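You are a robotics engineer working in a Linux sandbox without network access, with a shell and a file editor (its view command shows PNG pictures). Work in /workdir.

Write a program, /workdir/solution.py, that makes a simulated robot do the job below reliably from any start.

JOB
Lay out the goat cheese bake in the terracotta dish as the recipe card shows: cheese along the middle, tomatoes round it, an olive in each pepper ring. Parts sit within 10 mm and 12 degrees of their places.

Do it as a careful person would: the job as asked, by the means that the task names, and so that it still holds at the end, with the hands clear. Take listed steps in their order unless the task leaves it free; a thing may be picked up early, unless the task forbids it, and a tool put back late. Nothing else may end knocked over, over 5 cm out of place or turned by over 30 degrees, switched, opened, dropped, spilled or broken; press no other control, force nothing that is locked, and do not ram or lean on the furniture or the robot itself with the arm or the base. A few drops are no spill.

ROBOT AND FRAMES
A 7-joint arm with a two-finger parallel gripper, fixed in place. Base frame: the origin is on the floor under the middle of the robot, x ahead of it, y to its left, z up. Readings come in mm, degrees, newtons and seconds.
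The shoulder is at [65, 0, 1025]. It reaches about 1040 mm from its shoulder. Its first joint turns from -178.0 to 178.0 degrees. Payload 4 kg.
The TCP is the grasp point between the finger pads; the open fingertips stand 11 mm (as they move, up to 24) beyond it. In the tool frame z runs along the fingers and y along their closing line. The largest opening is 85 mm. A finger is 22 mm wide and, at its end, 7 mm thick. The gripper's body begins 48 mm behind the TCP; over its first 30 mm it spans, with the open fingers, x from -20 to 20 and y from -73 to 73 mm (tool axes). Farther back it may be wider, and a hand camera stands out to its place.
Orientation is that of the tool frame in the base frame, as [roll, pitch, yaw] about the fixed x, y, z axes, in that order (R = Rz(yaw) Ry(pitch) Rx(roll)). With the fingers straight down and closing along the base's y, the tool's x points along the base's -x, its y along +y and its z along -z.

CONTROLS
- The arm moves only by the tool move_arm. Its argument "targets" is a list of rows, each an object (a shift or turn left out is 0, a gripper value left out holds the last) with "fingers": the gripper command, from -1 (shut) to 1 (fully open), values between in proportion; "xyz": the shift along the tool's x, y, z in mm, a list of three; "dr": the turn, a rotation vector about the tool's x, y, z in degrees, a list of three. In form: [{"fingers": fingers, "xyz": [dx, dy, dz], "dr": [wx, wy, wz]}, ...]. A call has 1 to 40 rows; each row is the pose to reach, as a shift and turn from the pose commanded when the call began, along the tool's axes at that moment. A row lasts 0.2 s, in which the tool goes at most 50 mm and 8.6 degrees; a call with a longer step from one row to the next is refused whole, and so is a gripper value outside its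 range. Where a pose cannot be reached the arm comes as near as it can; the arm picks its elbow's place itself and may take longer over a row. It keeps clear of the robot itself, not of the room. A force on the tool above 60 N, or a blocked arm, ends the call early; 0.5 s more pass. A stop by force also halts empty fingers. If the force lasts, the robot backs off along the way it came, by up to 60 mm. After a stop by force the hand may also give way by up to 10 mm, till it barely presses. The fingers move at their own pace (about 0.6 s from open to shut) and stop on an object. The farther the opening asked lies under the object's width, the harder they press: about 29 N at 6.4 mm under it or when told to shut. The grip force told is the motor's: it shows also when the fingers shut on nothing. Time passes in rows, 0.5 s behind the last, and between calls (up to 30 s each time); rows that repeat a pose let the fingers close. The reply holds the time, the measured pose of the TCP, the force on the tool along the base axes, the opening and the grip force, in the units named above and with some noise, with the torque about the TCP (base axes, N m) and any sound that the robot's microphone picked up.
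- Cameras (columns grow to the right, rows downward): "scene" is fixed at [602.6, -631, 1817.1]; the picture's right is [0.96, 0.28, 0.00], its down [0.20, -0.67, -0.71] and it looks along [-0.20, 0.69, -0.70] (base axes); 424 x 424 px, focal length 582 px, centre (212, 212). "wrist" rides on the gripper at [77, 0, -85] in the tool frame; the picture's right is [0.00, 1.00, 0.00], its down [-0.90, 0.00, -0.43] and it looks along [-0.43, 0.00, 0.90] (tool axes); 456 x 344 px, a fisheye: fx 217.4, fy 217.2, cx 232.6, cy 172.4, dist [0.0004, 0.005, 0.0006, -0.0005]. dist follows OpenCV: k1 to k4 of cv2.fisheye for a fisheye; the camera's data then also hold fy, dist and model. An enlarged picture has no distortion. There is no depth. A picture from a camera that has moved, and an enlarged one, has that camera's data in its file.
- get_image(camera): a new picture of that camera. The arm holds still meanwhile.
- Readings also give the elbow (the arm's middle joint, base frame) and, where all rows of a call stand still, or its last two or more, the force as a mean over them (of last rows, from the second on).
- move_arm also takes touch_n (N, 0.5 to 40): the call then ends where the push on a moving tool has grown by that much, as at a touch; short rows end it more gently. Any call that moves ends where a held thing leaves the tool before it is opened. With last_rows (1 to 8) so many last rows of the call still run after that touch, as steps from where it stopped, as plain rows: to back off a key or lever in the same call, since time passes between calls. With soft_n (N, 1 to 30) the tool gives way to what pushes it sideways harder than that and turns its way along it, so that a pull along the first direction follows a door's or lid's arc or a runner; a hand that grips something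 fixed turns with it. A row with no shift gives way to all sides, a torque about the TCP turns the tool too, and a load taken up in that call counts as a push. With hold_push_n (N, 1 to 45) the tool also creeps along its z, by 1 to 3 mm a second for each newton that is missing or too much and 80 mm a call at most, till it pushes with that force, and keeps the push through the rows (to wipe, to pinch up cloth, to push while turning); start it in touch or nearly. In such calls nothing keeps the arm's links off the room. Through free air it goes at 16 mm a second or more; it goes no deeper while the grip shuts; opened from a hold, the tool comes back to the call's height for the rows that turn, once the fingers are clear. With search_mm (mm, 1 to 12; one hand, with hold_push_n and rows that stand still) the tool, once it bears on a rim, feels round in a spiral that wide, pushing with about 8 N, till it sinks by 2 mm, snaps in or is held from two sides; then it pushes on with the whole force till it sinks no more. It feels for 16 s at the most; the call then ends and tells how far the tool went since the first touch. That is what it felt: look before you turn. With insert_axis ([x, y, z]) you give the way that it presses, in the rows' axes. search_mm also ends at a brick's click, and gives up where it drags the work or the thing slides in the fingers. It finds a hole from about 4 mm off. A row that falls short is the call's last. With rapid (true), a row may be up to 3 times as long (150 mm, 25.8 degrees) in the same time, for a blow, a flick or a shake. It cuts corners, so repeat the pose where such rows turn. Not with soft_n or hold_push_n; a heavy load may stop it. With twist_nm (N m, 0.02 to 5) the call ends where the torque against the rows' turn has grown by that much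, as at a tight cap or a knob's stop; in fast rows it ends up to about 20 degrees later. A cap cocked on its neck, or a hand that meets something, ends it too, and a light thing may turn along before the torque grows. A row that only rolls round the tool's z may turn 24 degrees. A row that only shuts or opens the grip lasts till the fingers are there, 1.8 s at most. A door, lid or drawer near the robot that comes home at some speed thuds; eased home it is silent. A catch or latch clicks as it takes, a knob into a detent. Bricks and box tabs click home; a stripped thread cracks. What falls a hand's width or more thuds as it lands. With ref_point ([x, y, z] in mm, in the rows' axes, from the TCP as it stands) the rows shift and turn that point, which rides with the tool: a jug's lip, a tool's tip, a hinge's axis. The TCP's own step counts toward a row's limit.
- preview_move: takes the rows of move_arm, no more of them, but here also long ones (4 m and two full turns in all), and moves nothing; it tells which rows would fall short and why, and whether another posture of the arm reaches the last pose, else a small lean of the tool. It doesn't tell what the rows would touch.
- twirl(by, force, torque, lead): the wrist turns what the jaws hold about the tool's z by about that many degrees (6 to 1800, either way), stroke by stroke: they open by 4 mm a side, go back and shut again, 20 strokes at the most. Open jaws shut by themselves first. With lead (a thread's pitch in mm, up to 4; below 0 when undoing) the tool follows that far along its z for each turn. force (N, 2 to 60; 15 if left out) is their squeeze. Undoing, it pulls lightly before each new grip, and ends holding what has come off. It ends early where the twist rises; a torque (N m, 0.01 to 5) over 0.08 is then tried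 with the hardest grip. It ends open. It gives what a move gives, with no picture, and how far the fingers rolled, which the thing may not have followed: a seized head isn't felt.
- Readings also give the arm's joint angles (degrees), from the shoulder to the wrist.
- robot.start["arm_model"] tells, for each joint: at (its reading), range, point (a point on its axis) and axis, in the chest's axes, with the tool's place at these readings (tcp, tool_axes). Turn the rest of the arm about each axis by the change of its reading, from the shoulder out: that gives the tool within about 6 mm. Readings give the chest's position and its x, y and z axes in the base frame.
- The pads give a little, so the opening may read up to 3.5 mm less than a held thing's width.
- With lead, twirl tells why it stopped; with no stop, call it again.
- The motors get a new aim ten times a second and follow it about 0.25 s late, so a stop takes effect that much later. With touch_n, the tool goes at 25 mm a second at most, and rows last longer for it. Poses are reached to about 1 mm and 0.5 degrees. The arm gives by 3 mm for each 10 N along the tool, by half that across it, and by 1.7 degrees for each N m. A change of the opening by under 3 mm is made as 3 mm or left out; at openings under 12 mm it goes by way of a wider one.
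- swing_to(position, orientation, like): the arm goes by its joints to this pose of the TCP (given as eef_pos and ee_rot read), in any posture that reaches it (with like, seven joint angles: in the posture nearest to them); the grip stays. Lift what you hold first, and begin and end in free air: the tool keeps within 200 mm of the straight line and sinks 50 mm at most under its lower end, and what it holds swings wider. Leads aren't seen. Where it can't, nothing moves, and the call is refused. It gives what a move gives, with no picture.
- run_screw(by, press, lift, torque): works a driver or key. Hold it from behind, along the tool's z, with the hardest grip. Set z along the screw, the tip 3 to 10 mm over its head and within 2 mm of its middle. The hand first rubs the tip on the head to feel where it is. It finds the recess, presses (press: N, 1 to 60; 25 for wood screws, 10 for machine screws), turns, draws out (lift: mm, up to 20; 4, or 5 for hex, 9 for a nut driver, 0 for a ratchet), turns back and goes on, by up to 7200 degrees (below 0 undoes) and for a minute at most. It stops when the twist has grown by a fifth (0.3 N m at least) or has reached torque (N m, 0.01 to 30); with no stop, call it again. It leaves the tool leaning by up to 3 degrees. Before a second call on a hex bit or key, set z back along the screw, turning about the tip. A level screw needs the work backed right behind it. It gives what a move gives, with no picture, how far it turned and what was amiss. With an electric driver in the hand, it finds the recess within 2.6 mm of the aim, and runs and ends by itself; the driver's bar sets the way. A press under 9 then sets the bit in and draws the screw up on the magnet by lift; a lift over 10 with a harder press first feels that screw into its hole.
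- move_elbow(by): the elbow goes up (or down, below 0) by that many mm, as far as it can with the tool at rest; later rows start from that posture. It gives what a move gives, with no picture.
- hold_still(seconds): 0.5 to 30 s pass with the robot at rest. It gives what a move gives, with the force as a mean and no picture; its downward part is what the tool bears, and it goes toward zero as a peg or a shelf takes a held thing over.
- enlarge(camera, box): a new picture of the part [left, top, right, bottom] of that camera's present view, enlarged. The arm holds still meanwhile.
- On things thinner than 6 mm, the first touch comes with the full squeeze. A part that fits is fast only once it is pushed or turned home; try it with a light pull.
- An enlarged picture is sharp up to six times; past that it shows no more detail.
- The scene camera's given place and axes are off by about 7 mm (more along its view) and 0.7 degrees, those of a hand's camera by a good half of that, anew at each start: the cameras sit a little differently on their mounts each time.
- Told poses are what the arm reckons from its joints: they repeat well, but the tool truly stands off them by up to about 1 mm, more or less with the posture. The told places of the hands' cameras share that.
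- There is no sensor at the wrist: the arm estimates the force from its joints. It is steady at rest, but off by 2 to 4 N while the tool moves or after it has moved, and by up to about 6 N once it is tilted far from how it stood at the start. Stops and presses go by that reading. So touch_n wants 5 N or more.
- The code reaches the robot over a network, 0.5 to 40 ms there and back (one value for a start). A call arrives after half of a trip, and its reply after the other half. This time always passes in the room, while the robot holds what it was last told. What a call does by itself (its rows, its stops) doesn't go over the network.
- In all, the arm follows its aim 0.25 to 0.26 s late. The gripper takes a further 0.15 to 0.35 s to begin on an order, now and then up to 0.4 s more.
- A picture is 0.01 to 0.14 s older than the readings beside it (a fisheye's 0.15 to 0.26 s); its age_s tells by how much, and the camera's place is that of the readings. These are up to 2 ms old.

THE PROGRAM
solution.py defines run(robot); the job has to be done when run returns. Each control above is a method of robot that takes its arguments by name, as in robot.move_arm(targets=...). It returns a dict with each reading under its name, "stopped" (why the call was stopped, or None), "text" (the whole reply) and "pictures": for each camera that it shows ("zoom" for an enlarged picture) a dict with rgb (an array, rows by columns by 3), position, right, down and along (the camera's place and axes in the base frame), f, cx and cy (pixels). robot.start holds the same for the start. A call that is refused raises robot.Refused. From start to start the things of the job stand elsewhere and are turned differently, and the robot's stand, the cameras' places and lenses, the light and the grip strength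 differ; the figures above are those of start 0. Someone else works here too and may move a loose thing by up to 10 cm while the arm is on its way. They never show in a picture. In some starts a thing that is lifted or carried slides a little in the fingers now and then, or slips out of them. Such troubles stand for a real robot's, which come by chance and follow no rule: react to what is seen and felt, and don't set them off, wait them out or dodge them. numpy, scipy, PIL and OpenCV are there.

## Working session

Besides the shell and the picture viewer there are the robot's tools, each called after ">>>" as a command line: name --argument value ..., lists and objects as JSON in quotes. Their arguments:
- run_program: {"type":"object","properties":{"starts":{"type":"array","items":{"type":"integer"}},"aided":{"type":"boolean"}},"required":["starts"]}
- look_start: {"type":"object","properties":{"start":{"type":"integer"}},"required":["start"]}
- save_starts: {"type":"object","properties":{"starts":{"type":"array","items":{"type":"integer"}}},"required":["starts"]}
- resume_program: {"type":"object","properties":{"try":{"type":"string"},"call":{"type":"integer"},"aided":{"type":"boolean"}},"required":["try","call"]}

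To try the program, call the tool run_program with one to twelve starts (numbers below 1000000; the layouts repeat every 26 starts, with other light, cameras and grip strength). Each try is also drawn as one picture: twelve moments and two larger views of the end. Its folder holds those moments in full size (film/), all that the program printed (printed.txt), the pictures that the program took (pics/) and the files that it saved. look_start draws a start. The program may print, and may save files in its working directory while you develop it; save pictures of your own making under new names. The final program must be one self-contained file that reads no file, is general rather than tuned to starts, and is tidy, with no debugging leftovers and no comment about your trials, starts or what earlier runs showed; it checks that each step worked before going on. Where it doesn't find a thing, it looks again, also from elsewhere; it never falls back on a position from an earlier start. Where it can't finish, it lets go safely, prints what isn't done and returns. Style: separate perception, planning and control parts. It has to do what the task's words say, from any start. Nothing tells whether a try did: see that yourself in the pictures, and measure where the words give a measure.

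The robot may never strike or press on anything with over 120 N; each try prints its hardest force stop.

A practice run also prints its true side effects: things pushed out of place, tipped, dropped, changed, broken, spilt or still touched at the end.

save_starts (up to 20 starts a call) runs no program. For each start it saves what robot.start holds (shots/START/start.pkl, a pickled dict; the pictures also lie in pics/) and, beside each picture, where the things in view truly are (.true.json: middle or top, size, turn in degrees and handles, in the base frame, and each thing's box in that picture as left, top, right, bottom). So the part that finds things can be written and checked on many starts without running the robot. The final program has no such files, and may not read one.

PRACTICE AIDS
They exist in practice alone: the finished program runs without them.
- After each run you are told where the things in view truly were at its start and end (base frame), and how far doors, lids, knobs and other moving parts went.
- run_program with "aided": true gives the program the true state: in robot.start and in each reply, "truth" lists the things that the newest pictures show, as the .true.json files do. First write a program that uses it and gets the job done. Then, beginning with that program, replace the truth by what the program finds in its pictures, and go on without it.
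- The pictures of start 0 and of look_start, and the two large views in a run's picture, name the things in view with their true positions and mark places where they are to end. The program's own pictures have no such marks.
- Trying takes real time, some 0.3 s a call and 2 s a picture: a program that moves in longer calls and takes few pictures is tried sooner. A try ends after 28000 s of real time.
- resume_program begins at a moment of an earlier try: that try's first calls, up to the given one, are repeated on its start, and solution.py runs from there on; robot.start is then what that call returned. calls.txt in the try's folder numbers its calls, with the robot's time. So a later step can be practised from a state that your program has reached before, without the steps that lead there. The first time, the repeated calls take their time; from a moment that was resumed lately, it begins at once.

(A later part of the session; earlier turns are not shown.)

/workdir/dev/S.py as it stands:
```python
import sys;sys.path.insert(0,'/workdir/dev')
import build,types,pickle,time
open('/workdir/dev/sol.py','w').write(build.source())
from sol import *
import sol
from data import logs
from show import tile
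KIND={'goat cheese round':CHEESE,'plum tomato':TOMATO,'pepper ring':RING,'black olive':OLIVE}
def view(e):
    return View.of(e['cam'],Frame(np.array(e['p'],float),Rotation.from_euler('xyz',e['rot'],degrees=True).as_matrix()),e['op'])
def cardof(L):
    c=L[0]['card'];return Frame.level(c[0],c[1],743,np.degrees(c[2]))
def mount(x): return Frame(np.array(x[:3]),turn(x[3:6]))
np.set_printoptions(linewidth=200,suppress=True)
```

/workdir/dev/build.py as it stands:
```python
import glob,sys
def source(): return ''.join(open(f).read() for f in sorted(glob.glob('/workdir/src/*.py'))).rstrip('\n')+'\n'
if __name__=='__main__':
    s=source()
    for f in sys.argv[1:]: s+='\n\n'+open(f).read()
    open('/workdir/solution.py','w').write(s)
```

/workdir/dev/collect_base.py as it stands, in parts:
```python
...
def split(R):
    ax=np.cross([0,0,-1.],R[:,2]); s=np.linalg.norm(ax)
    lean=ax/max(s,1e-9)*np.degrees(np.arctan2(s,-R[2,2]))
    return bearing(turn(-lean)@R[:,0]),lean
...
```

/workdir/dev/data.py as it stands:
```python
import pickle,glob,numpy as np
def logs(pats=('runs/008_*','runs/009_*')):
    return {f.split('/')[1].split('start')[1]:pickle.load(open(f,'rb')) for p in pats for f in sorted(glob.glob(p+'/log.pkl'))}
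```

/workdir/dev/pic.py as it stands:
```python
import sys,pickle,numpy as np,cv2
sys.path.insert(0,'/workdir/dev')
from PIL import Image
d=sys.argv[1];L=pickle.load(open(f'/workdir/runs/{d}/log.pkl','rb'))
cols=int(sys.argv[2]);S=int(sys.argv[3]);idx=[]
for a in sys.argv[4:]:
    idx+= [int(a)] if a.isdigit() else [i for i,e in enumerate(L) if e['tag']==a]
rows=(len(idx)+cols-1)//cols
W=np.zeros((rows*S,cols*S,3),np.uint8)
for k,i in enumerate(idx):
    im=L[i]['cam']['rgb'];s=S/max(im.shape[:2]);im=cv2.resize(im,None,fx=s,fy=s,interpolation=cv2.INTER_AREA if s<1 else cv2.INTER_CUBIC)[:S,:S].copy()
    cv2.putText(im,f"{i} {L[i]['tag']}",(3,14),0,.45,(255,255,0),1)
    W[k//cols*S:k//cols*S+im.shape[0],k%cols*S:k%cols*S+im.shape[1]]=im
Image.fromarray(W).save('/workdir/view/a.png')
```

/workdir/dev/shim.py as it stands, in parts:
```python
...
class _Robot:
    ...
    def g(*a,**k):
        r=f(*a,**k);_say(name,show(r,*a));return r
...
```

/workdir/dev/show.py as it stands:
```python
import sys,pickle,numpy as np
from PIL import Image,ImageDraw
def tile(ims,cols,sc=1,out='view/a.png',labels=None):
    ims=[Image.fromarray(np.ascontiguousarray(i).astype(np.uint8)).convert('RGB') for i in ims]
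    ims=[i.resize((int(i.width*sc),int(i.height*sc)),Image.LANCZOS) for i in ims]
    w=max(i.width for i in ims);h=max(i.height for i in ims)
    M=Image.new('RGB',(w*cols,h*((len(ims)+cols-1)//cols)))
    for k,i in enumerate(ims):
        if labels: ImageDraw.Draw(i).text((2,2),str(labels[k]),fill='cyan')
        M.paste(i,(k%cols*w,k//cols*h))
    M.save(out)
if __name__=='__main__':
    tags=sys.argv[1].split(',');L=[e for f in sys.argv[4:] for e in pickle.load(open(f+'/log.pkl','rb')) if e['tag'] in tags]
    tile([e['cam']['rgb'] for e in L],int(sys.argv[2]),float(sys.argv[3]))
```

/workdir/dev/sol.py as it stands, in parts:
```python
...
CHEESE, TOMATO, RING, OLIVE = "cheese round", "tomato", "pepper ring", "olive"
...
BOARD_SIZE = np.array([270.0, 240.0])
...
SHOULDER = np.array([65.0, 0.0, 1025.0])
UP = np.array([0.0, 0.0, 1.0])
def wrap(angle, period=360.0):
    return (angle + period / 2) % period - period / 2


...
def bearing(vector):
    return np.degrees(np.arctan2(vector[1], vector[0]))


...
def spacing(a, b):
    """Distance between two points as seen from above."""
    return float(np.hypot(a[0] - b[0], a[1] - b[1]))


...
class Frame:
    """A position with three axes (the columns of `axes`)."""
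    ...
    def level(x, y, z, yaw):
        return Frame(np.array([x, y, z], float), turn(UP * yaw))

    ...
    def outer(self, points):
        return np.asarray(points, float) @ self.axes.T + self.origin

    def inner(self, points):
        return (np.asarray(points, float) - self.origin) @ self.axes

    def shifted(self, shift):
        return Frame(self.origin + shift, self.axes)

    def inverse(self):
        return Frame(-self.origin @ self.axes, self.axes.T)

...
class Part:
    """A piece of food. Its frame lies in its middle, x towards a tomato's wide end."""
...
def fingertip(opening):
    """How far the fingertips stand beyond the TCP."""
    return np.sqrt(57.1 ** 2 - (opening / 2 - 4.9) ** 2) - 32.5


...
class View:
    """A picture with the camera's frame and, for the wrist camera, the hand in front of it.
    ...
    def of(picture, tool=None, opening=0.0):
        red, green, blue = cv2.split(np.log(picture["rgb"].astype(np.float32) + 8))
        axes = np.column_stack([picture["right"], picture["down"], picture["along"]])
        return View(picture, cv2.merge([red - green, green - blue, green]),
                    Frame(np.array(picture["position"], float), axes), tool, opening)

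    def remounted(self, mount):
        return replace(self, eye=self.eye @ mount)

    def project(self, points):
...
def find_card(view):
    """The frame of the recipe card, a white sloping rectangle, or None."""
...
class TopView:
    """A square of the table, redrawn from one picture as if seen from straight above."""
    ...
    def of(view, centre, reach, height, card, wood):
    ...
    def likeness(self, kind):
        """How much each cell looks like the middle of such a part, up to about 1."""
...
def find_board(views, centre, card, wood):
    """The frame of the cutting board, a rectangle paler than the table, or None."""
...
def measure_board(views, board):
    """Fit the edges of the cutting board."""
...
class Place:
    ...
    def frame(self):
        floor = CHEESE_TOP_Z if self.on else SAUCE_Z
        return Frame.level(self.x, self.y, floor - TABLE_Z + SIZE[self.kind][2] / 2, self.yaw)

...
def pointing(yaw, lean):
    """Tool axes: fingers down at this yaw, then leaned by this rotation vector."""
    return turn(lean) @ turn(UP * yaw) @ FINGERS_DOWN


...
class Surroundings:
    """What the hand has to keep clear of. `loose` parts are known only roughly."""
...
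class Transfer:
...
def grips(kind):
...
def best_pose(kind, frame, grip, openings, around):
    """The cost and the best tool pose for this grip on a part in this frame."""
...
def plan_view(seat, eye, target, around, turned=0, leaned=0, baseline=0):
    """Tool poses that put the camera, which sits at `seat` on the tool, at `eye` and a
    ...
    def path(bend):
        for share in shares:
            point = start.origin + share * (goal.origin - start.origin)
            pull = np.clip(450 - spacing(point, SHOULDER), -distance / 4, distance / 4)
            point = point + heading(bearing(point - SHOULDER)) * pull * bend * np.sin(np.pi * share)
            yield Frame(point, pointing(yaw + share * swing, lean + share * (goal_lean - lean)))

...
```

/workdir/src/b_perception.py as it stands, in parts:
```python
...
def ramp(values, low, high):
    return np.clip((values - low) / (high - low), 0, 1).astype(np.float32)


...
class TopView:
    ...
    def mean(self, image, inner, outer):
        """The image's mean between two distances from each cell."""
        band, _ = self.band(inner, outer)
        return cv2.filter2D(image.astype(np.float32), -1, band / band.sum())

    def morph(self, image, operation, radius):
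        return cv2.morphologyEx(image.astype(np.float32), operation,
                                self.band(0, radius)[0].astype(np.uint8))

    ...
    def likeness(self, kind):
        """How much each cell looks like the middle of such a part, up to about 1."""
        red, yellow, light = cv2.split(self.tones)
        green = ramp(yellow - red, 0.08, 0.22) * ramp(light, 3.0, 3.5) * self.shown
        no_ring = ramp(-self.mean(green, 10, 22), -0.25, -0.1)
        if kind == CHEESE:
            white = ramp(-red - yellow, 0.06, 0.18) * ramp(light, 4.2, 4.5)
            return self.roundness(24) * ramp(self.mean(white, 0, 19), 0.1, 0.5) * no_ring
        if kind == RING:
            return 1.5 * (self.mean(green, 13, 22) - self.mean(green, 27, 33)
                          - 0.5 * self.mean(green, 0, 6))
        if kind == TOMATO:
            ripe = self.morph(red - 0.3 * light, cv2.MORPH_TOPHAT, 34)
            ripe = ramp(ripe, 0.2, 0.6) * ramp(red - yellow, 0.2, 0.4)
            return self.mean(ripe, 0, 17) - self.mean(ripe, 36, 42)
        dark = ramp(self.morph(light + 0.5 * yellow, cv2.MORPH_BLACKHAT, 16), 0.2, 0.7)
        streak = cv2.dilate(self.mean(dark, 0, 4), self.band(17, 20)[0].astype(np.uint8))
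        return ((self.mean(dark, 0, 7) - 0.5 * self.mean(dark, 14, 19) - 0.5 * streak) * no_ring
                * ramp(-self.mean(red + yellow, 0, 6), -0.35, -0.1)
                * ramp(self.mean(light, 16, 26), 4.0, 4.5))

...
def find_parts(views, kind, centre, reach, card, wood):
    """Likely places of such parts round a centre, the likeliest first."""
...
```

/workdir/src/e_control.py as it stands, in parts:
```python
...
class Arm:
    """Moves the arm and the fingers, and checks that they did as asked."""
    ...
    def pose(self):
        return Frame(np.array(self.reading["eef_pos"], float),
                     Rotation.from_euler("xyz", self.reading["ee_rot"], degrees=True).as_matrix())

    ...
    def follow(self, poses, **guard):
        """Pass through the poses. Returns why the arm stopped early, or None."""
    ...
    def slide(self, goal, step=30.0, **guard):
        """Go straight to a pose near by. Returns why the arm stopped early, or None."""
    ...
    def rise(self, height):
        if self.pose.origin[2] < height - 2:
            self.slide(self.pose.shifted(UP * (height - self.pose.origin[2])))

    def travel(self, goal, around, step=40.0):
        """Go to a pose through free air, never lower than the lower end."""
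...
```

```bash
cd /workdir; cat > dev/grips.py <<'E'
import sys,re
for d in sys.argv[1:]:
    on=False;out=''
    for l in open(f'/workdir/runs/{d}/trace.txt'):
        if 'plan_transfer' in l: out=l.split()[0]+' w'+l.split()[3]+': ';state=0
        elif out and ' T ' in l and state==0: state=1
        elif out and state==1 and 'move_arm' in l:
            m=re.search(r'move_arm (\d+).*op ([\d.]+)/([\d.]+) g ([\d.]+)',l)
            if m[1]!='3': print(out+f'| lift {m[2]} {m[4]}');out=''
            elif float(m[2])<float(m[3])+3 : out+=f'{m[3]}>{m[2]}:{m[4]}{"!" if "left" in l else ""} '
E
python3 dev/grips.py 011_start0
```

```text
55.0 w48.0: 47.3>47.5:0.5 51.3>51.6:0.0 46.2>47.5:2.1 50.2>50.4:0.1 45.5>47.2:4.7 | lift 47.2 5.0
94.1 w48.0: 47.3>48.0:2.1 51.3>51.6:0.1 46.6>48.0:2.4 50.6>50.4:0.0 45.9>47.5:5.6 | lift 47.5 5.7
132.7 w48.0: 47.3>47.2:0.3 51.3>51.1:0.1 46.2>47.2:2.3 50.2>49.9:0.0 45.5>47.2:5.6 | lift 47.2 5.7
187.0 w62.5: 61.8>62.8:1.4 65.8>65.5:0.0 61.1>61.6:0.0! 65.1>65.5:0.1 60.0>61.2:2.4 64.0>64.3:0.1 59.3>60.8:2.5 63.3>63.6:0.1 58.6>60.4:4.0 | lift 60.4 3.7
245.7 w62.5: 61.8>62.8:0.3 65.8>66.5:0.0 60.7>61.6:2.0 64.7>65.2:0.0 60.0>61.6:2.1 64.0>64.0:0.0 59.3>60.8:3.7 | lift 60.8 2.8
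289.1 w38.5: 37.8>38.4:0.0 41.8>42.4:0.0 36.7>37.6:0.4 40.7>40.4:0.0 35.6>36.8:2.5 39.6>39.1:0.0 34.9>36.4:4.2 | lift 36.4 4.4
332.6 w62.5: 61.8>62.4:0.9 65.8>66.5:0.0 61.1>61.2:0.0! 65.1>65.2:0.1 60.0>60.0:2.7 64.0>64.3:0.0 59.3>60.4:1.6 63.3>64.0:0.0 58.6>59.2:4.2 | lift 59.2 4.0
376.4 w62.5: 61.8>62.4:0.4 65.8>66.5:0.1 60.7>61.6:2.6 64.7>65.2:0.2 60.0>61.6:2.6 64.0>64.0:0.0 59.3>60.4:4.0 | lift 60.4 3.3
420.0 w62.5: 61.8>62.4:1.1 65.8>66.5:0.0 61.1>61.2:2.7 65.1>65.5:0.0 60.4>61.6:2.5 64.4>64.3:0.0 59.7>60.8:4.0 | lift 60.8 3.4
461.6 w62.5: 61.8>62.4:0.6 65.8>66.5:0.0 61.1>61.9:1.7 65.1>65.5:0.0 60.4>61.2:3.1 | lift 61.2 2.7
498.0 w40.5: 39.8>40.8:1.1 43.8>43.6:0.0 39.1>42.0:2.5! 43.1>43.2:0.0 38.4>39.6:3.6 | lift 39.6 3.8
536.8 w40.5: 39.8>40.4:0.1 43.8>44.4:0.0 38.7>39.1:2.4 42.7>43.2:0.0 38.0>39.1:3.0! | lift 39.1 3.1
577.8 w40.5: 39.8>40.0:0.1 43.8>43.9:0.0 38.7>39.6:0.9! 42.7>42.4:0.1 38.0>39.1:2.8! 42.0>42.0:0.1 37.3>38.9:4.6 | lift 38.9 5.0
621.1 w17.6: 16.9>17.6:2.5 20.9>21.1:0.1 16.2>16.3:0.1! 20.2>20.4:0.1 15.1>15.6:0.4 19.1>19.6:0.1 14.0>15.1:3.8 | lift 15.1 3.7
665.0 w17.6: 16.9>16.8:0.1 20.9>20.8:0.0 15.8>15.6:0.1 19.8>19.6:0.0 14.7>14.8:0.0 18.7>18.8:0.1 13.6>13.7:0.0 17.6>17.6:0.0 12.5>13.2:1.2 16.5>16.8:0.1 11.8>12.8:0.9 15.8>15.6:0.1 23.6>23.6:0.1 | lift 23.6 0.0
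699.2 w17.6: 16.9>17.2:0.1 20.9>21.1:0.0 15.8>16.1:0.1 19.8>19.9:0.0 14.7>15.1:0.1 18.7>19.2:0.1 13.6>13.2:0.3 17.6>17.2:0.1 12.5>12.8:1.4 16.5>16.8:0.1 11.8>12.4:1.1 15.8>16.1:0.1 24.1>24.0:0.1 | lift 24.0 0.0
750.2 w17.6: 16.9>16.8:0.0 20.9>20.8:0.1 15.8>16.3:1.0 19.8>19.6:0.1 15.1>13.7:28.9 | lift 24.4 0.1
777.0 w17.6: 16.9>16.3:0.1 20.9>20.4:0.2 15.8>15.6:0.2 19.8>19.6:0.1 14.7>14.8:0.5 18.7>18.8:0.1 13.6>14.4:2.3 17.6>17.2:0.1 12.9>14.4:4.0 | lift 14.4 3.3
824.5 w48.0: 47.3>47.5:0.4 51.3>51.6:0.1 46.2>47.5:7.9 | lift 46.8 1.0
847.0 w48.0: 47.3>48.0:1.5 51.3>51.6:0.0 46.6>48.0:2.3 50.6>50.4:0.1 45.9>47.5:4.7 | lift 47.5 4.9
```

```bash
cd /workdir; cat > dev/exp_base.py <<'E'
class X:
    def __init__(s,robot):
        s.r=robot;s.arm=Arm(robot);s.around=Surroundings(Frame.level(5000,5000,0,45));s.truth=robot.start.get('truth');np.set_printoptions(suppress=True,precision=1)
    def see(s):
        s.truth=s.r.get_image(camera='wrist')['truth']
    def thing(s,name,near):
        return min((t for t in s.truth if name in t['name']),key=lambda t:spacing(t['centre'],near))
    def down(s,xy,z,yaw,period=180,bias=0):
        b=bearing(np.array([xy[0],xy[1],0])-SHOULDER)+bias
        return Frame(np.array([xy[0],xy[1],z],float),pointing(b+wrap(yaw-b,period),np.zeros(3)))
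    def go(s,p): s.arm.travel(p,s.around)
    def st(s):
        r=s.arm.reading;return '%.1f>%.1f:%.1f%s'%(s.arm.aimed_opening,r['opening'],r['gripper_force'],'!' if r['stopped'] else '')
    def wait(s,t=1.0):
        s.arm.reading=s.r.hold_still(seconds=t)
    def set(s,o):
        s.arm.aimed_opening=o;s.arm.follow([s.arm.pose]);a=s.st();s.wait();return a+' ~'+s.st().split('>')[1]
E
cat > dev/exp1.py <<'E'
def run(robot):
    x=X(robot);arm=x.arm;arm.rise(1075)
    at=np.array([403,34,748.]);home=at.copy()
    x.go(x.down(at,900,0));x.see()
    for low,aim,h,gap in [(2,16.9,6,8),(2,15.5,6,8),(2,14.5,6,8),(5.5,14,6,8),(5.5,14,6,4),(5.5,14,3,8),(7.5,14,3,8),(7.5,14,3,4),(5.5,14,6,30),(5.5,14,0.5,8),(9,13.5,1.5,8)]:
        t=x.thing('olive',at);at=np.array(t['centre'])
        p=x.down(at,740+low+24.3,t['yaw']);arm.aimed_opening=33
        x.go(p.shifted(UP*40));arm.slide(p,8);x.wait(.5);z=arm.pose.origin[2]
        s=x.set(aim)
        arm.slide(p.shifted(UP*30),8);s+=' lift '+x.st()
        x.see();t1=x.thing('olive',at)
        q=x.down(home,740+low+24.3+h,t['yaw']);arm.slide(q.shifted(UP*20),8);arm.slide(q,4);x.wait(.5);pz=arm.pose
        s+=' rel '+x.set(17.6+gap);arm.slide(arm.pose.shifted(UP*50),15);x.see();t2=x.thing('olive',at)
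        print((low,aim,h,gap),'z%.1f'%(z-24.3-740),s,'| held',t1['centre'][2]-748-30,t['tilt'],t1['tilt'],'| moved',(pz.inner(t2['centre'])[:2]),'yaw',t2['yaw']-t['yaw'],'tilt',t2['tilt'])
    for name,at,w,low in [('cheese',(233,198),48,5),('ring',(300,151),40.5,2),('tomato',(33,578),38.5,12)]:
        arm.aimed_opening=w+16;x.go(x.down(at,900,0));x.see();t=x.thing(name,at)
        p=x.down(t['centre'],740+low+fingertip(w),t['yaw']);x.go(p.shifted(UP*70));robot.enlarge(camera='wrist',box=[160,60,300,200]);arm.slide(p,8)
        s=''
        for d in (0,1,2,3,4,6,20):
            s+=x.set(w-d)+' ';x.set(w+5)
        s+='| '+x.set(w-2)
        x.set(w+16);arm.slide(p.shifted(UP*70),15);robot.enlarge(camera='wrist',box=[160,60,300,200]);x.see()
        print(name,s,x.thing(name,at))
E
python3 dev/build.py dev/exp_base.py dev/exp1.py
```

```text
(no output)
```

>>> run_program --starts '[0]' --aided true

```text
start 0: the program ran to its end; ended at 388 s after 280 calls; force stops 0; side effects: bake tomato broken; picture: runs/012_start0/film.png
truly, at the start (base frame, mm): terracotta dish middle [320.0, 467.0, 762.0], turned -2.0 degrees; plum tomato middle [-31.0, 642.0, 760.0], turned 48.0 degrees; plum tomato middle [33.0, 578.0, 760.0], turned 54.0 degrees; plum tomato middle [30.0, 702.0, 760.0], turned 51.0 degrees; plum tomato middle [93.0, 638.0, 760.0], turned 38.0 degrees; plum tomato middle [90.0, 762.0, 760.0], turned 40.0 degrees; plum tomato middle [153.0, 698.0, 760.0], turned 54.0 degrees; goat cheese round middle [662.0, 278.0, 750.0], turned 77.0 degrees; pepper ring middle [656.0, 55.0, 745.0], turned 20.0 degrees; black olive middle [571.0, 33.0, 748.0], turned -62.0 degrees; goat cheese round middle [233.0, 198.0, 750.0], turned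 47.0 degrees; pepper ring middle [300.0, 151.0, 745.0], turned -64.0 degrees; black olive middle [403.0, 34.0, 748.0], turned 169.0 degrees; goat cheese round middle [450.0, 93.0, 762.0], turned -122.0 degrees; pepper ring middle [400.0, 161.0, 757.0], turned -20.0 degrees; black olive middle [539.0, 345.0, 749.0], turned -11.0 degrees
truly, at the end (base frame, mm): terracotta dish middle [320.0, 467.0, 762.0], turned -2.0 degrees; plum tomato middle [-31.0, 642.0, 760.0], turned 48.0 degrees; plum tomato middle [33.0, 578.0, 760.0], turned 53.0 degrees; plum tomato middle [30.0, 702.0, 760.0], turned 51.0 degrees; plum tomato middle [93.0, 638.0, 760.0], turned 38.0 degrees; plum tomato middle [90.0, 762.0, 760.0], turned 40.0 degrees; plum tomato middle [153.0, 698.0, 760.0], turned 54.0 degrees; goat cheese round middle [662.0, 278.0, 750.0], turned 77.0 degrees; pepper ring middle [656.0, 55.0, 745.0], turned 20.0 degrees; black olive middle [571.0, 33.0, 748.0], turned -62.0 degrees; goat cheese round middle [233.0, 198.0, 750.0], turned 47.0 degrees; pepper ring middle [301.0, 151.0, 745.0], turned -63.0 degrees; black olive middle [402.0, 35.0, 748.0], turned 149.0 degrees; goat cheese round middle [449.0, 92.0, 762.0], turned -123.0 degrees; pepper ring middle [398.0, 160.0, 757.0], turned -20.0 degrees; black olive middle [538.0, 341.0, 748.0], turned -9.0 degrees
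 0.5 -1.2] yaw -2.0 tilt 0
(2, 15.5, 6, 8) z2.1 15.5>17.2:4.3 ~17.2:4.0 lift 15.5>17.2:3.9 rel 25.6>25.6:0.1 ~25.6:0.0 | held 2.0 0 1 | moved [-0.6 -0.8] yaw -3.0 tilt 0
(2, 14.5, 6, 8) z2.7 14.5>17.2:5.0 ~17.2:5.5 lift 14.5>17.2:5.1 rel 25.6>25.2:0.1 ~25.2:0.0 | held -1.0 0 1 | moved [ 0.2 -2.4] yaw -2.0 tilt 0
(5.5, 14, 6, 8) z5.1 14.0>17.2:8.8 ~17.2:9.0 lift 14.0>17.2:8.7 rel 25.6>25.9:0.0 ~25.9:0.2 | held 1.0 0 0 | moved [-0.3  1.5] yaw -3.0 tilt 0
(5.5, 14, 6, 4) z6.2 14.0>16.8:9.4 ~16.8:9.3 lift 14.0>16.8:9.2 rel 21.6>22.1:0.1 ~22.1:0.0 | held 0.0 0 1 | moved [ 0.8 -0.1] yaw -2.0 tilt 0
(5.5, 14, 3, 8) z5.8 14.0>16.8:10.7 ~16.8:10.5 lift 14.0>16.8:10.6 rel 25.6>25.9:0.0 ~25.9:0.0 | held 0.0 0 1 | moved [ 0.  -1.2] yaw -1.0 tilt 0
(7.5, 14, 3, 8) z7.4 14.0>16.3:7.6 ~16.3:7.0 lift 14.0>16.3:7.1 rel 25.6>25.6:0.1 ~25.6:0.2 | held 1.0 0 1 | moved [ 1.7 -0.6] yaw 1.0 tilt 0
(7.5, 14, 3, 4) z7.7 14.0>16.3:5.6 ~16.3:5.3 lift 14.0>16.3:5.4 rel 21.6>21.6:0.0 ~21.6:0.1 | held 0.0 0 1 | moved [-0.4  0.4] yaw -1.0 tilt 0
(5.5, 14, 6, 30) z5.4 14.0>17.2:8.2 ~17.2:8.2 lift 14.0>17.2:8.0 rel 47.6>48.4:0.0 ~48.4:0.1 | held 0.0 0 2 | moved [0.6 1.8] yaw -5.0 tilt 0
(5.5, 14, 0.5, 8) z5.0 14.0>16.8:11.0 ~16.8:10.5 lift 14.0>16.8:10.2 rel 25.6>25.9:0.1 ~25.9:0.1 | held 1.0 0 1 | moved [-0.6  0.4] yaw -1.0 tilt 0
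(9, 13.5, 1.5, 8) z9.4 13.5>15.6:6.5 ~15.6:6.8 lift 13.5>15.6:5.8 rel 25.6>25.6:0.1 ~25.6:0.1 | held 0.0 0 1 | moved [-0.4 -0. ] yaw -1.0 tilt 0
cheese 48.0>48.0:0.6 ~48.0:0.9 47.0>48.0:2.7 ~48.0:1.5 46.0>48.0:4.3 ~48.0:3.7 45.0>47.5:7.0 ~47.5:6.6 44.0>47.5:10.5 ~47.5:10.8 42.0>47.5:16.9 ~47.5:16.9 28.0>47.2:28.8 ~47.2:28.9 | 46.0>47.5:4.2 ~47.5:4.4 {'name': 'goat cheese round', 'centre': [233.0, 198.0, 750.0], 'size': [48.0, 48.0, 20.0], 'yaw': 47.0, 'tilt': 0, 'foot_top_z': [740.0, 760.0]}
ring 40.5>43.2:5.7 ~43.2:5.4 39.5>39.6:0.1 ~39.6:0.1 38.5>38.9:0.1 ~38.9:0.1 37.5>37.6:0.6 ~37.6:0.7 36.5>37.2:1.7 ~37.2:0.6 34.5>34.8:0.1 ~34.8:0.1 20.5>20.8:0.1 ~20.8:0.0 | 38.5>38.9:0.0 ~38.9:0.1 {'name': 'pepper ring', 'centre': [301.0, 151.0, 745.0], 'size': [41.0, 41.0, 10.0], 'yaw': -63.0, 'tilt': 0, 'foot_top_z': [740.0, 750.0]}
tomato 38.5>38.9:0.1 ~38.9:0.4 37.5>38.4:1.2 ~38.4:0.8 36.5>37.6:2.9 ~37.6:2.5 35.5>37.2:4.4 ~37.2:3.9 34.5>37.2:5.4 ~37.2:5.4 32.5>36.4:10.9 ~36.4:10.5 18.5>27.6:22.0 ~25.9:24.0 | 36.5>36.4:0.1 ~36.4:0.0 {'name': 'plum tomato', 'centre': [33.0, 578.0, 760.0], 'size': [63.0, 39.0, 33.0], 'yaw': 53.0, 'tilt': 1, 'foot_top_z': [744.0, 777.0]}
```

```bash
cd /workdir; cat dev/t_plan.py; python3 dev/pic.py 011_start0 4 300 158 159 160 96 97 99 100 101; grep -n "find_parts tomato" runs/011_start0/trace.txt | awk '$2>413 && $2<425'; awk '$1>=738 && $1<=746' runs/011_start0/trace.txt | cut -c1-150
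```

```text
from S import *
import json
for s in range(26):
    st=pickle.load(open('shots/%d/start.pkl'%s,'rb'));T=json.load(open('shots/%d/pics/000_scene.true.json'%s))
    T=T if isinstance(T,list) else [v for v in T.values() if isinstance(v,list) and v and isinstance(v[0],dict)][0]
    card=find_card(View.of(st['pictures']['scene']));t=T[0];w=card.yaw-90;dish=Frame.level(*t['centre'][:2],740,w+wrap(t['yaw']-w,180))
    tool=Frame(np.array(st['eef_pos']),Rotation.from_euler('xyz',st['ee_rot'],degrees=True).as_matrix());seat=tool.inverse()@View.of(st['pictures']['wrist']).eye
    P=[Part(KIND[t['name']],Frame.level(*t['centre'],t['yaw'])) for t in T if t['name'] in KIND]
    placed=[];out=[];t0=time.time()
    for pl in recipe():
        goal=dish@pl.frame
        if pl.kind==OLIVE: goal=goal.shifted(6*UP)
        ar=Surroundings(card,dish,None,tuple(placed));r=[]
        for p in P:
            if p.kind!=pl.kind or (pl.kind!=TOMATO and pl.x!=0): continue
            try:
                plan_view(seat,p.centre+240*UP,p.centre,ar,baseline=100)
                q=plan_transfer(p,[(goal,0)],ar);r.append((q.grip.cost,q.grip.width,ar.room(q.put.outer(hand_points(q.grip.width+8)))))
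            except Trouble as e: r.append((99,0,0))
        if r: out.append('%s%.0f/%.0f/%.0f'%(pl.kind[0],*max(r)[:2],min(x[2] for x in r)))
        placed.append(Part(pl.kind,dish@pl.frame))
    print(s,len(P),*out,'%.0fs'%(time.time()-t0))
476: 418.2 find_parts tomato (153,698)0.95
482: 420.0 find_parts tomato (153,698)0.95
 738.7   #537 move_arm 5  [230.6, 391.0, 975.3] F [-0.6, 0.2, 0.1] op 84.8/85.0 g 0.0 j7 1.1 
 738.7 ==== FILL olive at (0, 0) in the dish
 741.4   #538 move_arm 11  [477.6, 299.2, 908.6] F [-0.9, 1.0, 1.8] op 84.8/85.0 g 0.2 j7 7.1 
 741.4   #539 pic 158 inspect
 741.4 find_parts olive (539,344)0.70
 741.4   #540 pic 159 inspect
 743.2   #541 move_arm 6  [536.1, 218.3, 909.5] F [-1.7, 0.6, 1.7] op 84.8/85.0 g 0.1 j7 18.0 
 743.2   #542 pic 160 inspect
 743.2 measure_part olive [539.5 344.7 748.9] yaw -2 tilt 0 sc 0.75 | err [ 0.5 -0.3 -0.1] dyaw 9 truetilt 19
 743.2 find_parts cheese round 
 743.2 find_parts tomato (409,416)0.82
 743.2 find_parts pepper ring 
 743.2 find_parts olive (539,344)0.69
 743.2 TROUBLE no room or reach to move the olive
 744.6   #543 move_arm 3  [536.1, 218.4, 909.7] F [-1.7, 0.5, 1.7] op 84.8/85.0 g 0.1 j7 18.0 
```

View /workdir/view/a.png

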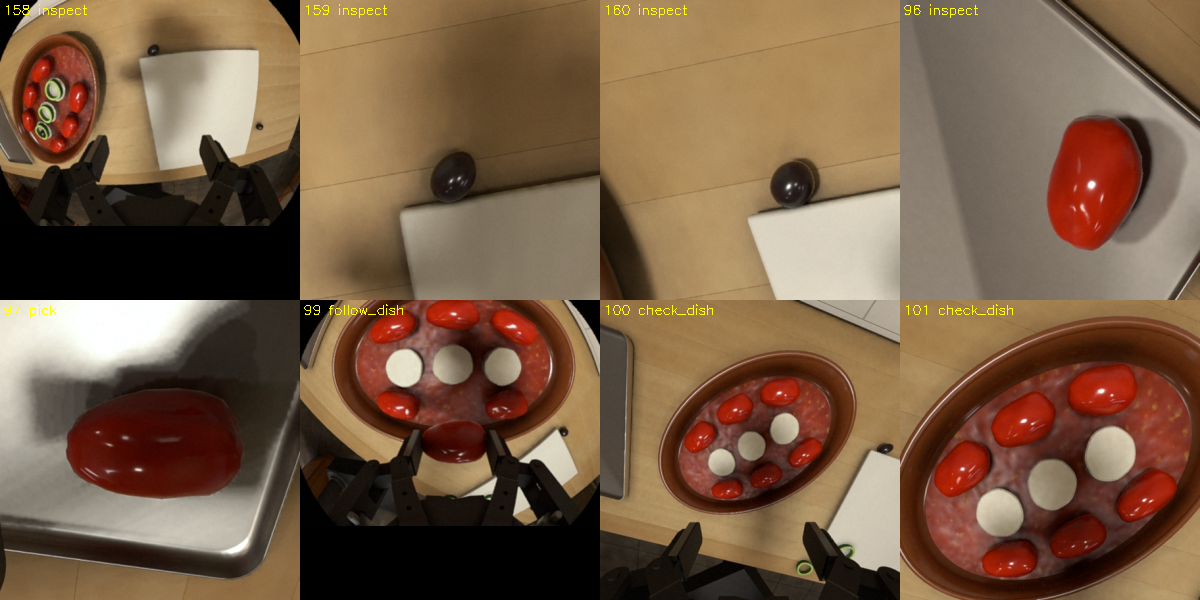

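```bash
cd /workdir; awk '$1>=419 && $1<=420.5' runs/011_start0/trace.txt | grep find_parts; grep "find_parts" runs/011_start0/trace.txt | awk 'NF>3' | awk '$1>180 && $1<420' | cut -c1-170; cat > /tmp/t.py <<'E'
import sys;sys.path.insert(0,'/workdir/dev')
from S import *
import json
s=1
st=pickle.load(open('shots/%d/start.pkl'%s,'rb'));T=json.load(open('shots/%d/pics/000_scene.true.json'%s))['things']
card=find_card(View.of(st['pictures']['scene']));t=T[0];w=card.yaw-90;dish=Frame.level(*t['centre'][:2],740,w+wrap(t['yaw']-w,180))
tool=Frame(np.array(st['eef_pos']),Rotation.from_euler('xyz',st['ee_rot'],degrees=True).as_matrix());seat=tool.inverse()@View.of(st['pictures']['wrist']).eye
P=[Part(KIND[t['name']],Frame.level(*t['centre'],t['yaw'])) for t in T if t['name'] in KIND]
ar=Surroundings(card,dish)
print('dish',dish.origin,dish.yaw,bearing(dish.origin-SHOULDER))
for p in P:
    if p.kind==TOMATO:
        try: v=plan_view(seat,p.centre+240*UP,p.centre,ar,baseline=100);a='view ok'
        except Trouble: a='noview'
        print(p.centre,round(p.frame.yaw),round(spacing(p.centre,SHOULDER)),round(bearing(p.centre-SHOULDER)),a,[(round(g.width),round(g.cost,1)) for g in grips(TOMATO) if best_pose(TOMATO,p.frame,g,(50,),ar)[1] is not None][:12])
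E
python3 /tmp/t.py
```

```text
 420.0 find_parts cheese round (199,696)0.55
 420.0 find_parts tomato (153,698)0.95
 420.0 find_parts pepper ring 
 420.0 find_parts olive (229,568)0.51
 185.3 find_parts tomato (29,702)0.96 (-28,644)0.94 (89,762)0.94 (91,640)0.94 (149,696)0.91 (35,588)0.84
 187.0 find_parts cheese round 
 187.0 find_parts tomato (29,702)0.96 (-28,644)0.94 (89,762)0.94 (91,640)0.94 (159,698)0.91 (33,572)0.80
 187.0 find_parts pepper ring 
 230.8 find_parts cheese round (321,467)0.88 (259,467)0.88
 230.8 find_parts tomato (221,483)0.66 (251,525)0.61 (213,391)0.51 (293,453)0.36 (351,463)0.35 (119,651)0.32 (355,539)0.32
 230.8 find_parts pepper ring 
 230.8 find_parts olive (291,463)0.52 (357,465)0.51
 237.4 find_parts cheese round (321,467)0.89 (259,467)0.88
 237.4 find_parts tomato (221,483)0.67 (251,525)0.64 (215,391)0.61 (351,463)0.36 (293,455)0.35 (119,651)0.34 (353,539)0.32
 237.4 find_parts pepper ring 
 237.4 find_parts olive (357,463)0.51 (291,465)0.50 (119,637)0.42
 243.9 find_parts tomato (89,762)0.95 (153,702)0.94 (95,646)0.86 (-24,648)0.83
 245.7 find_parts cheese round 
 245.7 find_parts tomato (88,762)0.95 (152,700)0.94 (96,632)0.86 (-19,656)0.54
 245.7 find_parts pepper ring 
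 287.3 find_parts tomato (33,578)0.95 (93,638)0.94 (-28,642)0.93 (185,470)0.55 (149,680)0.35
 289.1 find_parts cheese round 
 289.1 find_parts tomato (31,578)0.95 (93,638)0.94 (-28,642)0.93
 289.1 find_parts pepper ring 
 289.1 find_parts olive (163,518)0.56
 330.9 find_parts tomato (-30,642)0.96 (87,638)0.87
 332.6 find_parts cheese round 
 332.6 find_parts tomato (-31,642)0.96 (100,638)0.87
 332.6 find_parts pepper ring 
 374.6 find_parts tomato (93,638)0.95 (153,698)0.94 (243,528)0.80
 376.4 find_parts cheese round 
 376.4 find_parts tomato (92,638)0.95 (152,698)0.94 (222,508)0.70
 376.4 find_parts pepper ring 
 418.2 find_parts tomato (153,698)0.95
dish [259. 515. 740.] -132.0 69.35865700068601
[-42. 643. 760.] 66 652 99 view ok [(38, 4.0), (38, np.float64(9.6)), (38, 1.0), (38, 0.0), (38, 1.0), (38, 2.0), (38, 3.0), (38, 4.0), (38, 3.0), (38, 2.0), (38, 3.0), (38, np.float64(4.5))]
[ 37. 601. 760.] 72 602 93 view ok [(38, 2.0), (38, 1.0), (38, 0.0), (38, 1.0), (38, 2.0), (38, 3.0), (38, 4.0), (38, np.float64(4.5)), (38, 3.0), (38, 2.0), (38, 3.0), (38, np.float64(4.5))]
[ -3. 718. 760.] 69 721 95 view ok [(38, 1.0), (38, 2.0), (38, 3.0), (38, 4.0), (38, 3.0), (38, np.float64(4.5)), (38, np.float64(7.0)), (38, np.float64(9.6)), (62, 2.0), (62, 3.0), (62, 4.0), (62, 5.0)]
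[ 77. 677. 760.] 56 677 89 view ok [(38, 4.0), (38, np.float64(9.6)), (38, 0.0), (38, 1.0), (38, 2.0), (38, 3.0), (38, 4.0), (38, 2.0), (38, 3.0), (38, np.float64(4.5)), (38, np.float64(7.0)), (38, np.float64(9.6))]
[ 36. 794. 760.] 58 795 92 view ok [(38, 4.0), (38, np.float64(9.6)), (38, 3.0), (38, 4.0), (38, np.float64(7.0)), (38, np.float64(9.6)), (62, 5.0), (62, np.float64(10.6)), (62, 5.0), (62, np.float64(10.6))]
[116. 752. 760.] 72 754 86 view ok [(38, 1.0), (38, 2.0), (38, 3.0), (38, 4.0), (38, 3.0), (38, np.float64(4.5)), (38, np.float64(7.0)), (38, np.float64(9.6))]
```

```bash
cd /workdir; cat > /tmp/t.py <<'E'
import sys;sys.path.insert(0,'/workdir/dev')
from S import *
import json
ims=[]
for s in range(26):
    st=pickle.load(open('shots/%d/start.pkl'%s,'rb'));T=json.load(open('shots/%d/pics/000_scene.true.json'%s))['things']
    card=find_card(View.of(st['pictures']['scene']));t=T[0]
    print(s,card.origin[:2].round(),round(card.yaw),'dish',t['centre'][:2],t['yaw'],'rel',card.inner(t['centre'])[:2].round(),round(wrap(t['yaw']-card.yaw-90,180)),'tom',[round(wrap(x['yaw']-t['yaw'])) for x in T if 'tomato' in x['name']])
    if s in(1,2,3): ims.append(st['pictures']['scene']['rgb'])
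tile(ims,3,1)
E
python3 /tmp/t.py
```

```text
0 [478. 614.] 44 dish [320.0, 467.0] -2.0 rel [-216.    3.] 44 tom [50, 56, 53, 40, 42, 56]
1 [501. 624.] 37 dish [259.0, 515.0] 48.0 rel [-258.   60.] -79 tom [18, 24, 21, 8, 10, 24]
2 [437. 691.] 43 dish [352.0, 500.0] 136.0 rel [-192.  -83.] 3 tom [-104, -97, -100, -114, -112, -98]
3 [586. 465.] 45 dish [370.0, 382.0] -44.0 rel [-210.   96.] 1 tom [78, 84, 81, 68, 70, 84]
4 [605. 431.] 52 dish [375.0, 366.0] -41.0 rel [-193.  140.] -3 tom [100, 107, 104, 91, 93, 106]
5 [475. 592.] 41 dish [317.0, 329.0] 149.0 rel [-291.  -95.] 18 tom [-108, -101, -104, -117, -116, -102]
6 [564. 583.] 44 dish [443.0, 419.0] 56.0 rel [-201.  -33.] -78 tom [-11, -4, -7, -20, -18, -5]
7 [543. 591.] 50 dish [337.0, 441.0] -123.0 rel [-248.   61.] -83 tom [163, 170, 167, 153, 155, 169]
8 [466. 571.] 43 dish [360.0, 432.0] -56.0 rel [-172.  -31.] -9 tom [96, 103, 100, 87, 89, 102]
9 [582. 451.] 44 dish [356.0, 266.0] -118.0 rel [-291.   22.] -72 tom [-176, -169, -172, 175, 177, -170]
10 [526. 677.] 46 dish [407.0, 503.0] -49.0 rel [-208.  -34.] -5 tom [98, 105, 102, 89, 90, 104]
11 [625. 457.] 44 dish [386.0, 403.0] -44.0 rel [-209.  128.] 2 tom [94, 101, 98, 85, 87, 100]
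12 [699. -85.] -1 dish [491.0, 81.0] 180.0 rel [-212.  161.] -89 tom [-180, -173, -176, 171, 172, -174]
13 [490. 505.] 51 dish [349.0, 433.0] -51.0 rel [-145.   64.] -12 tom [93, 99, 96, 83, 85, 99]
14 [653. 163.] 4 dish [496.0, 82.0] -89.0 rel [-162.  -70.] -3 tom [94, 101, 98, 85, 87, 100]
15 [574. 500.] 41 dish [410.0, 368.0] -40.0 rel [-210.    8.] 9 tom [78, 85, 82, 69, 70, 84]
16 [534. 518.] 41 dish [333.0, 388.0] -44.0 rel [-237.   35.] 5 tom [99, 105, 103, 89, 91, 105]
17 [439. 657.] 53 dish [309.0, 413.0] -46.0 rel [-273.  -45.] -9 tom [95, 101, 98, 85, 87, 101]
18 [508. 454.] 49 dish [356.0, 357.0] -45.0 rel [-173.   53.] -4 tom [91, 97, 94, 81, 83, 97]
19 [677. 433.] 53 dish [362.0, 333.0] 21.0 rel [-269.  192.] 58 tom [47, 53, 50, 37, 39, 53]
20 [532. 636.] 46 dish [447.0, 507.0] -49.0 rel [-152.  -29.] -5 tom [100, 106, 103, 90, 92, 106]
21 [463. 594.] 38 dish [271.0, 444.0] 47.0 rel [-244.    0.] -81 tom [5, 12, 9, -4, -2, 11]
22 [537. 498.] 42 dish [342.0, 258.0] 133.0 rel [-306.  -48.] 1 tom [-90, -83, -86, -99, -98, -84]
23 [482. 588.] 45 dish [352.0, 397.0] 61.0 rel [-227.  -44.] -74 tom [-11, -4, -7, -20, -18, -5]
24 [562. 603.] 47 dish [442.0, 421.0] 59.0 rel [-215.  -38.] -78 tom [-19, -13, -15, -29, -27, -13]
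25 [495. 549.] 39 dish [358.0, 360.0] -128.0 rel [-226.  -59.] -77 tom [-177, -170, -173, 174, 176, -171]
```

View /workdir/view/a.png

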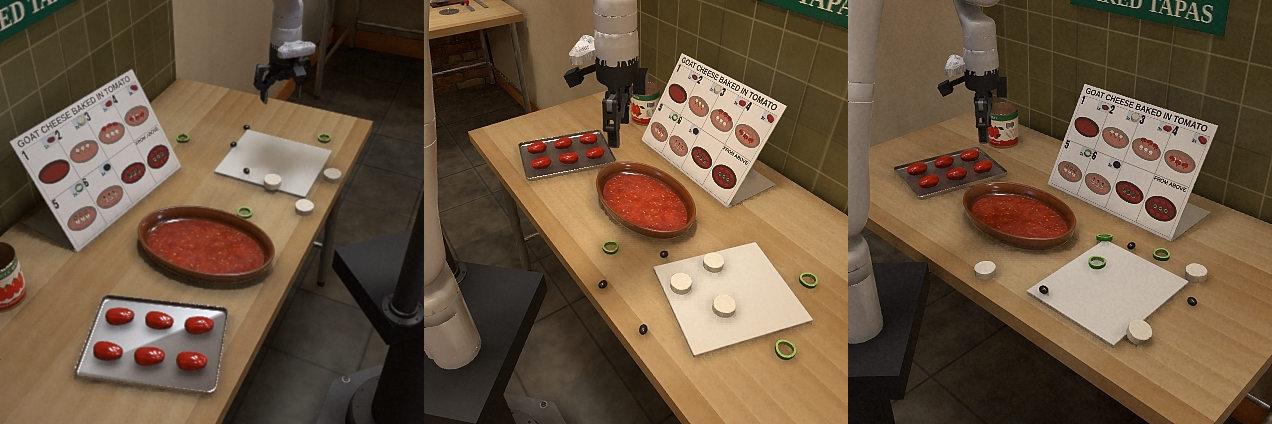

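```bash
cd /workdir; cat > /tmp/t.py <<'E'
import sys;sys.path.insert(0,'/workdir/dev')
from S import *
L=pickle.load(open('runs/011_start0/log.pkl','rb'));F=pickle.load(open('runs/011_start0/fits.pkl','rb'))
card=Frame(*F['card']);wood=F['wood'];print(wood)
ims=[]
for i in (100,148,158):
    v=view(L[i]).remounted(mount(L[i]['mount']))
    top=TopView.of(v,np.array([250,520,760.]),220,765,card,wood)
    r,y,l=cv2.split(top.tones)
    ims+=[cv2.merge([np.clip(a*255,0,255)]*3) for a in (r/2.0,y/1.5+.6,(r-y)/2,(r-.3*l+1.5)/2.5,top.likeness(TOMATO))]
tile(ims,5,1.2)
E
python3 /tmp/t.py
```

```text
[0.21853    0.42574877 0.        ]
```

View /workdir/view/a.png

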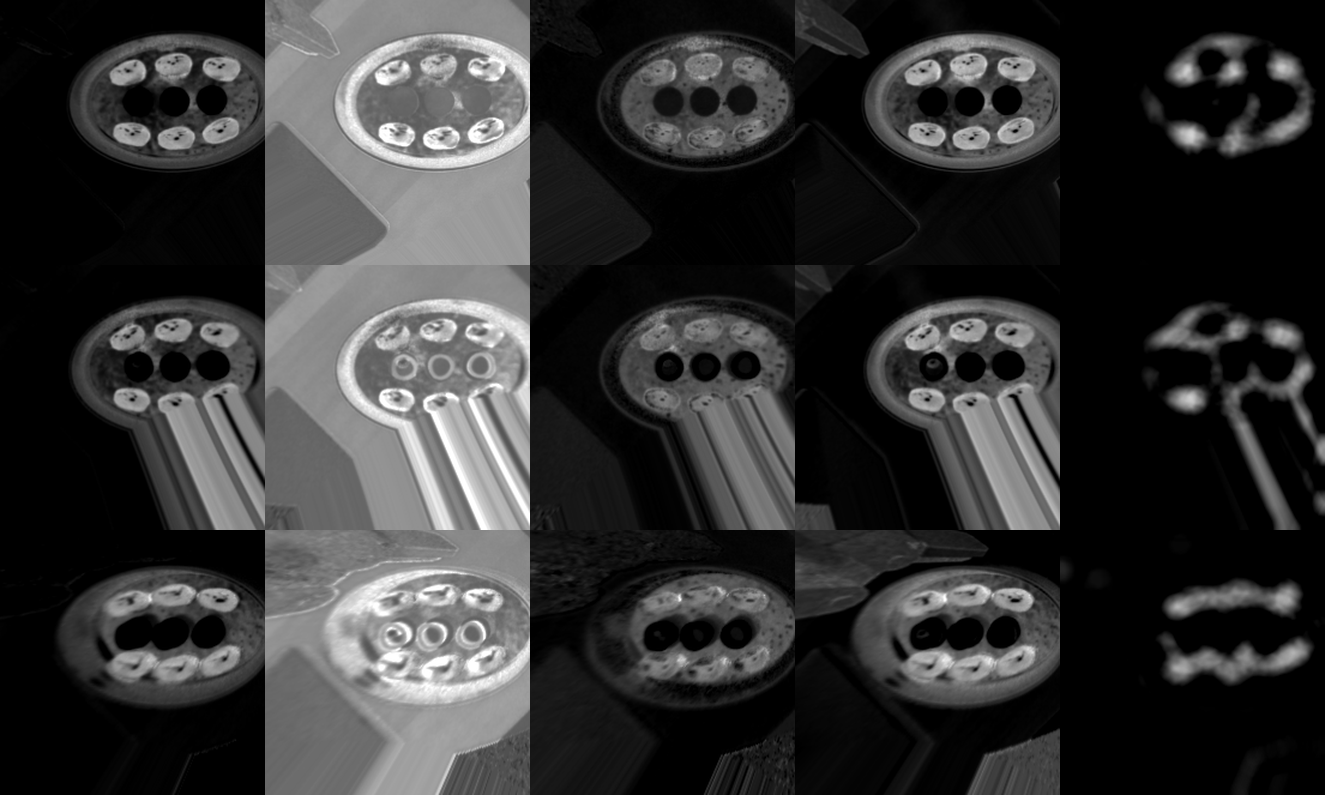

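```bash
cd /workdir; cat dev/t_find.py; python3 - <<'E'
s=open('src/b_perception.py').read()
s=s.replace("""            ripe = self.morph(red - 0.3 * light, cv2.MORPH_TOPHAT, 34)
            ripe = ramp(ripe, 0.2, 0.6) * ramp(red - yellow, 0.2, 0.4)
            return self.mean(ripe, 0, 17) - self.mean(ripe, 36, 42)
""","""            usual = cv2.medianBlur((255 * ramp(red, 0, 2.55)).astype(np.uint8), 55) / 100
            ripe = ramp(red - usual, 0.15, 0.5) * ramp(red - yellow, 0.15, 0.35) * self.shown
            return self.mean(ripe, 0, 17) - self.mean(ripe, 36, 42)
""")
open('src/b_perception.py','w').write(s)
E
cat > /tmp/t.py <<'E'
import sys;sys.path.insert(0,'/workdir/dev')
from S import *
L=pickle.load(open('runs/011_start0/log.pkl','rb'));F=pickle.load(open('runs/011_start0/fits.pkl','rb'))
card=Frame(*F['card']);wood=F['wood']
for i in (48,49,72,100,101,136,148,158,43):
    v=view(L[i]).remounted(mount(L[i]['mount']));T=[t['centre'] for t in L[i]['truth'] if 'tomato' in t['name']]
    P=find_parts([v],TOMATO,np.array([250,520,760.]),300,card,wood)
    print(i,L[i]['tag'],' '.join('%.2f/%.0f'%(p.score,min(spacing(p.centre,t) for t in T)) for p in P))
E
python3 /tmp/t.py
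```

```text
from S import *
cal=pickle.load(open('dev/cal.pkl','rb'))
for s,L in logs().items():
    V=[view(e).remounted(mount(cal[s])) for e in L if e['tag']=='survey'];card=cardof(L);wood=wood_tone(V[1],card);T=L[0]['truth']
    t0=time.time();d=find_dish(V[1],card.outer([-230,0,0]),card,wood)
    print(s,wood.round(2),'dish',(d.origin-T[0]['centre'])[:2].round(),round(wrap(d.yaw-T[0]['yaw'],180),1),end='')
    b=find_board(V,d.origin,card,wood);measure_board(V,b)
    for k in (OLIVE,):
        P=find_parts(V,k,d.origin,700,card,wood);tr=np.array([t['centre'] for t in T if KIND.get(t['name'])==k])
        P=[p for p in P if rim_distance(d,p.centre)>5]
        e=[min(spacing(p.centre,q) for q in tr) for p in P]
        print('  %s'%k[:3],'%d/%d'%(sum(x<15 for x in e),len(tr)),' '.join('%.2f(%d)'%(p.score,x) if x<15 else '[%.2f]'%p.score for p,x in zip(P,e)),end='')
    print('  %.1fs'%(time.time()-t0))
48 follow_dish 0.83/5 0.80/36 0.72/7 0.65/18 0.63/47
49 check_dish 0.85/3 0.43/158 0.42/115
72 follow_dish 0.84/5 0.59/35 0.46/21
100 check_dish 0.86/13 0.85/3 0.85/1 0.83/5 0.83/2 0.79/4 0.39/43
101 check_dish 0.89/11 0.88/1 0.87/3 0.86/2 0.85/2 0.85/5 0.37/44
136 check_dish 0.87/11 0.86/1 0.85/3 0.83/2 0.83/7 0.80/4 0.38/43
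148 inspect 0.86/3 0.79/6 0.74/7 0.61/9 0.52/6 0.37/23
158 inspect 0.69/2 0.61/2 0.55/1 0.39/15 0.38/22 0.32/13
43 inspect 0.92/0 0.92/0 0.89/4 0.85/6 0.84/3 0.74/9
```

```bash
cd /workdir; cat > /tmp/t.py <<'E'
import sys;sys.path.insert(0,'/workdir/dev')
from S import *
L=pickle.load(open('runs/011_start0/log.pkl','rb'));F=pickle.load(open('runs/011_start0/fits.pkl','rb'))
card=Frame(*F['card']);wood=F['wood']
V=[view(e).remounted(mount(e['mount'])) for e in L if e['tag']=='overview']
print(len(V))
for W in (V[1:5],V[5:9]):
    if len(W)<4: break
    b=find_board(W,np.array([320,467,740.]),card,wood);b=measure_board(W,b);print(b.origin,b.yaw)
    for i in (10,19,28,112,130,139,158):
        v=view(L[i]).remounted(mount(L[i]['mount']));c=measure_board([v],b);print('  ',i,(c.origin-b.origin).round(1),round(c.yaw-b.yaw,2))
b=measure_board(V[1:5],find_board(V[1:5],np.array([320,467,740.]),card,wood))
ims=[]
for i in (159,160,113,114,140):
    v=view(L[i]).remounted(mount(L[i]['mount']));im=v.picture['rgb'].copy()
    c=np.array([[1,1],[1,-1],[-1,-1],[-1,1],[1,1]])*BOARD_SIZE/2
    P=np.concatenate([np.linspace(c[k],c[k+1],60) for k in range(4)]);P=v.project(b.outer(np.c_[P,0*P[:,0]]))
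    for p in P: cv2.circle(im,tuple(p.round().astype(int)),1,(0,255,255),-1)
    ims.append(im)
tile(ims,5,.65)
E
python3 /tmp/t.py
```

```text
25
[503.88372827 178.03784238 752.        ] 44.92186364001973
   10 [-1.2  0.7  0. ] 0.06
   19 [-1.4  0.5  0. ] 0.07
   28 [ 1.1 -0.7  0. ] 0.04
   112 [-0.7  0.2  0. ] 0.15
   130 [ 0.5 -0.   0. ] 0.03
   139 [ 0.6 -1.2  0. ] 0.09
   158 [-0.3 -0.3  0. ] 0.07
[503.50283578 178.72807123 752.        ] 44.90667755353041
   10 [-0.8  0.   0. ] 0.07
   19 [-1.1 -0.3  0. ] 0.06
   28 [ 1.5 -1.4  0. ] 0.06
   112 [-0.3 -0.5  0. ] 0.17
   130 [ 0.9 -0.7  0. ] 0.05
   139 [ 1.  -1.9  0. ] 0.1
   158 [ 0.1 -1.   0. ] 0.09
```

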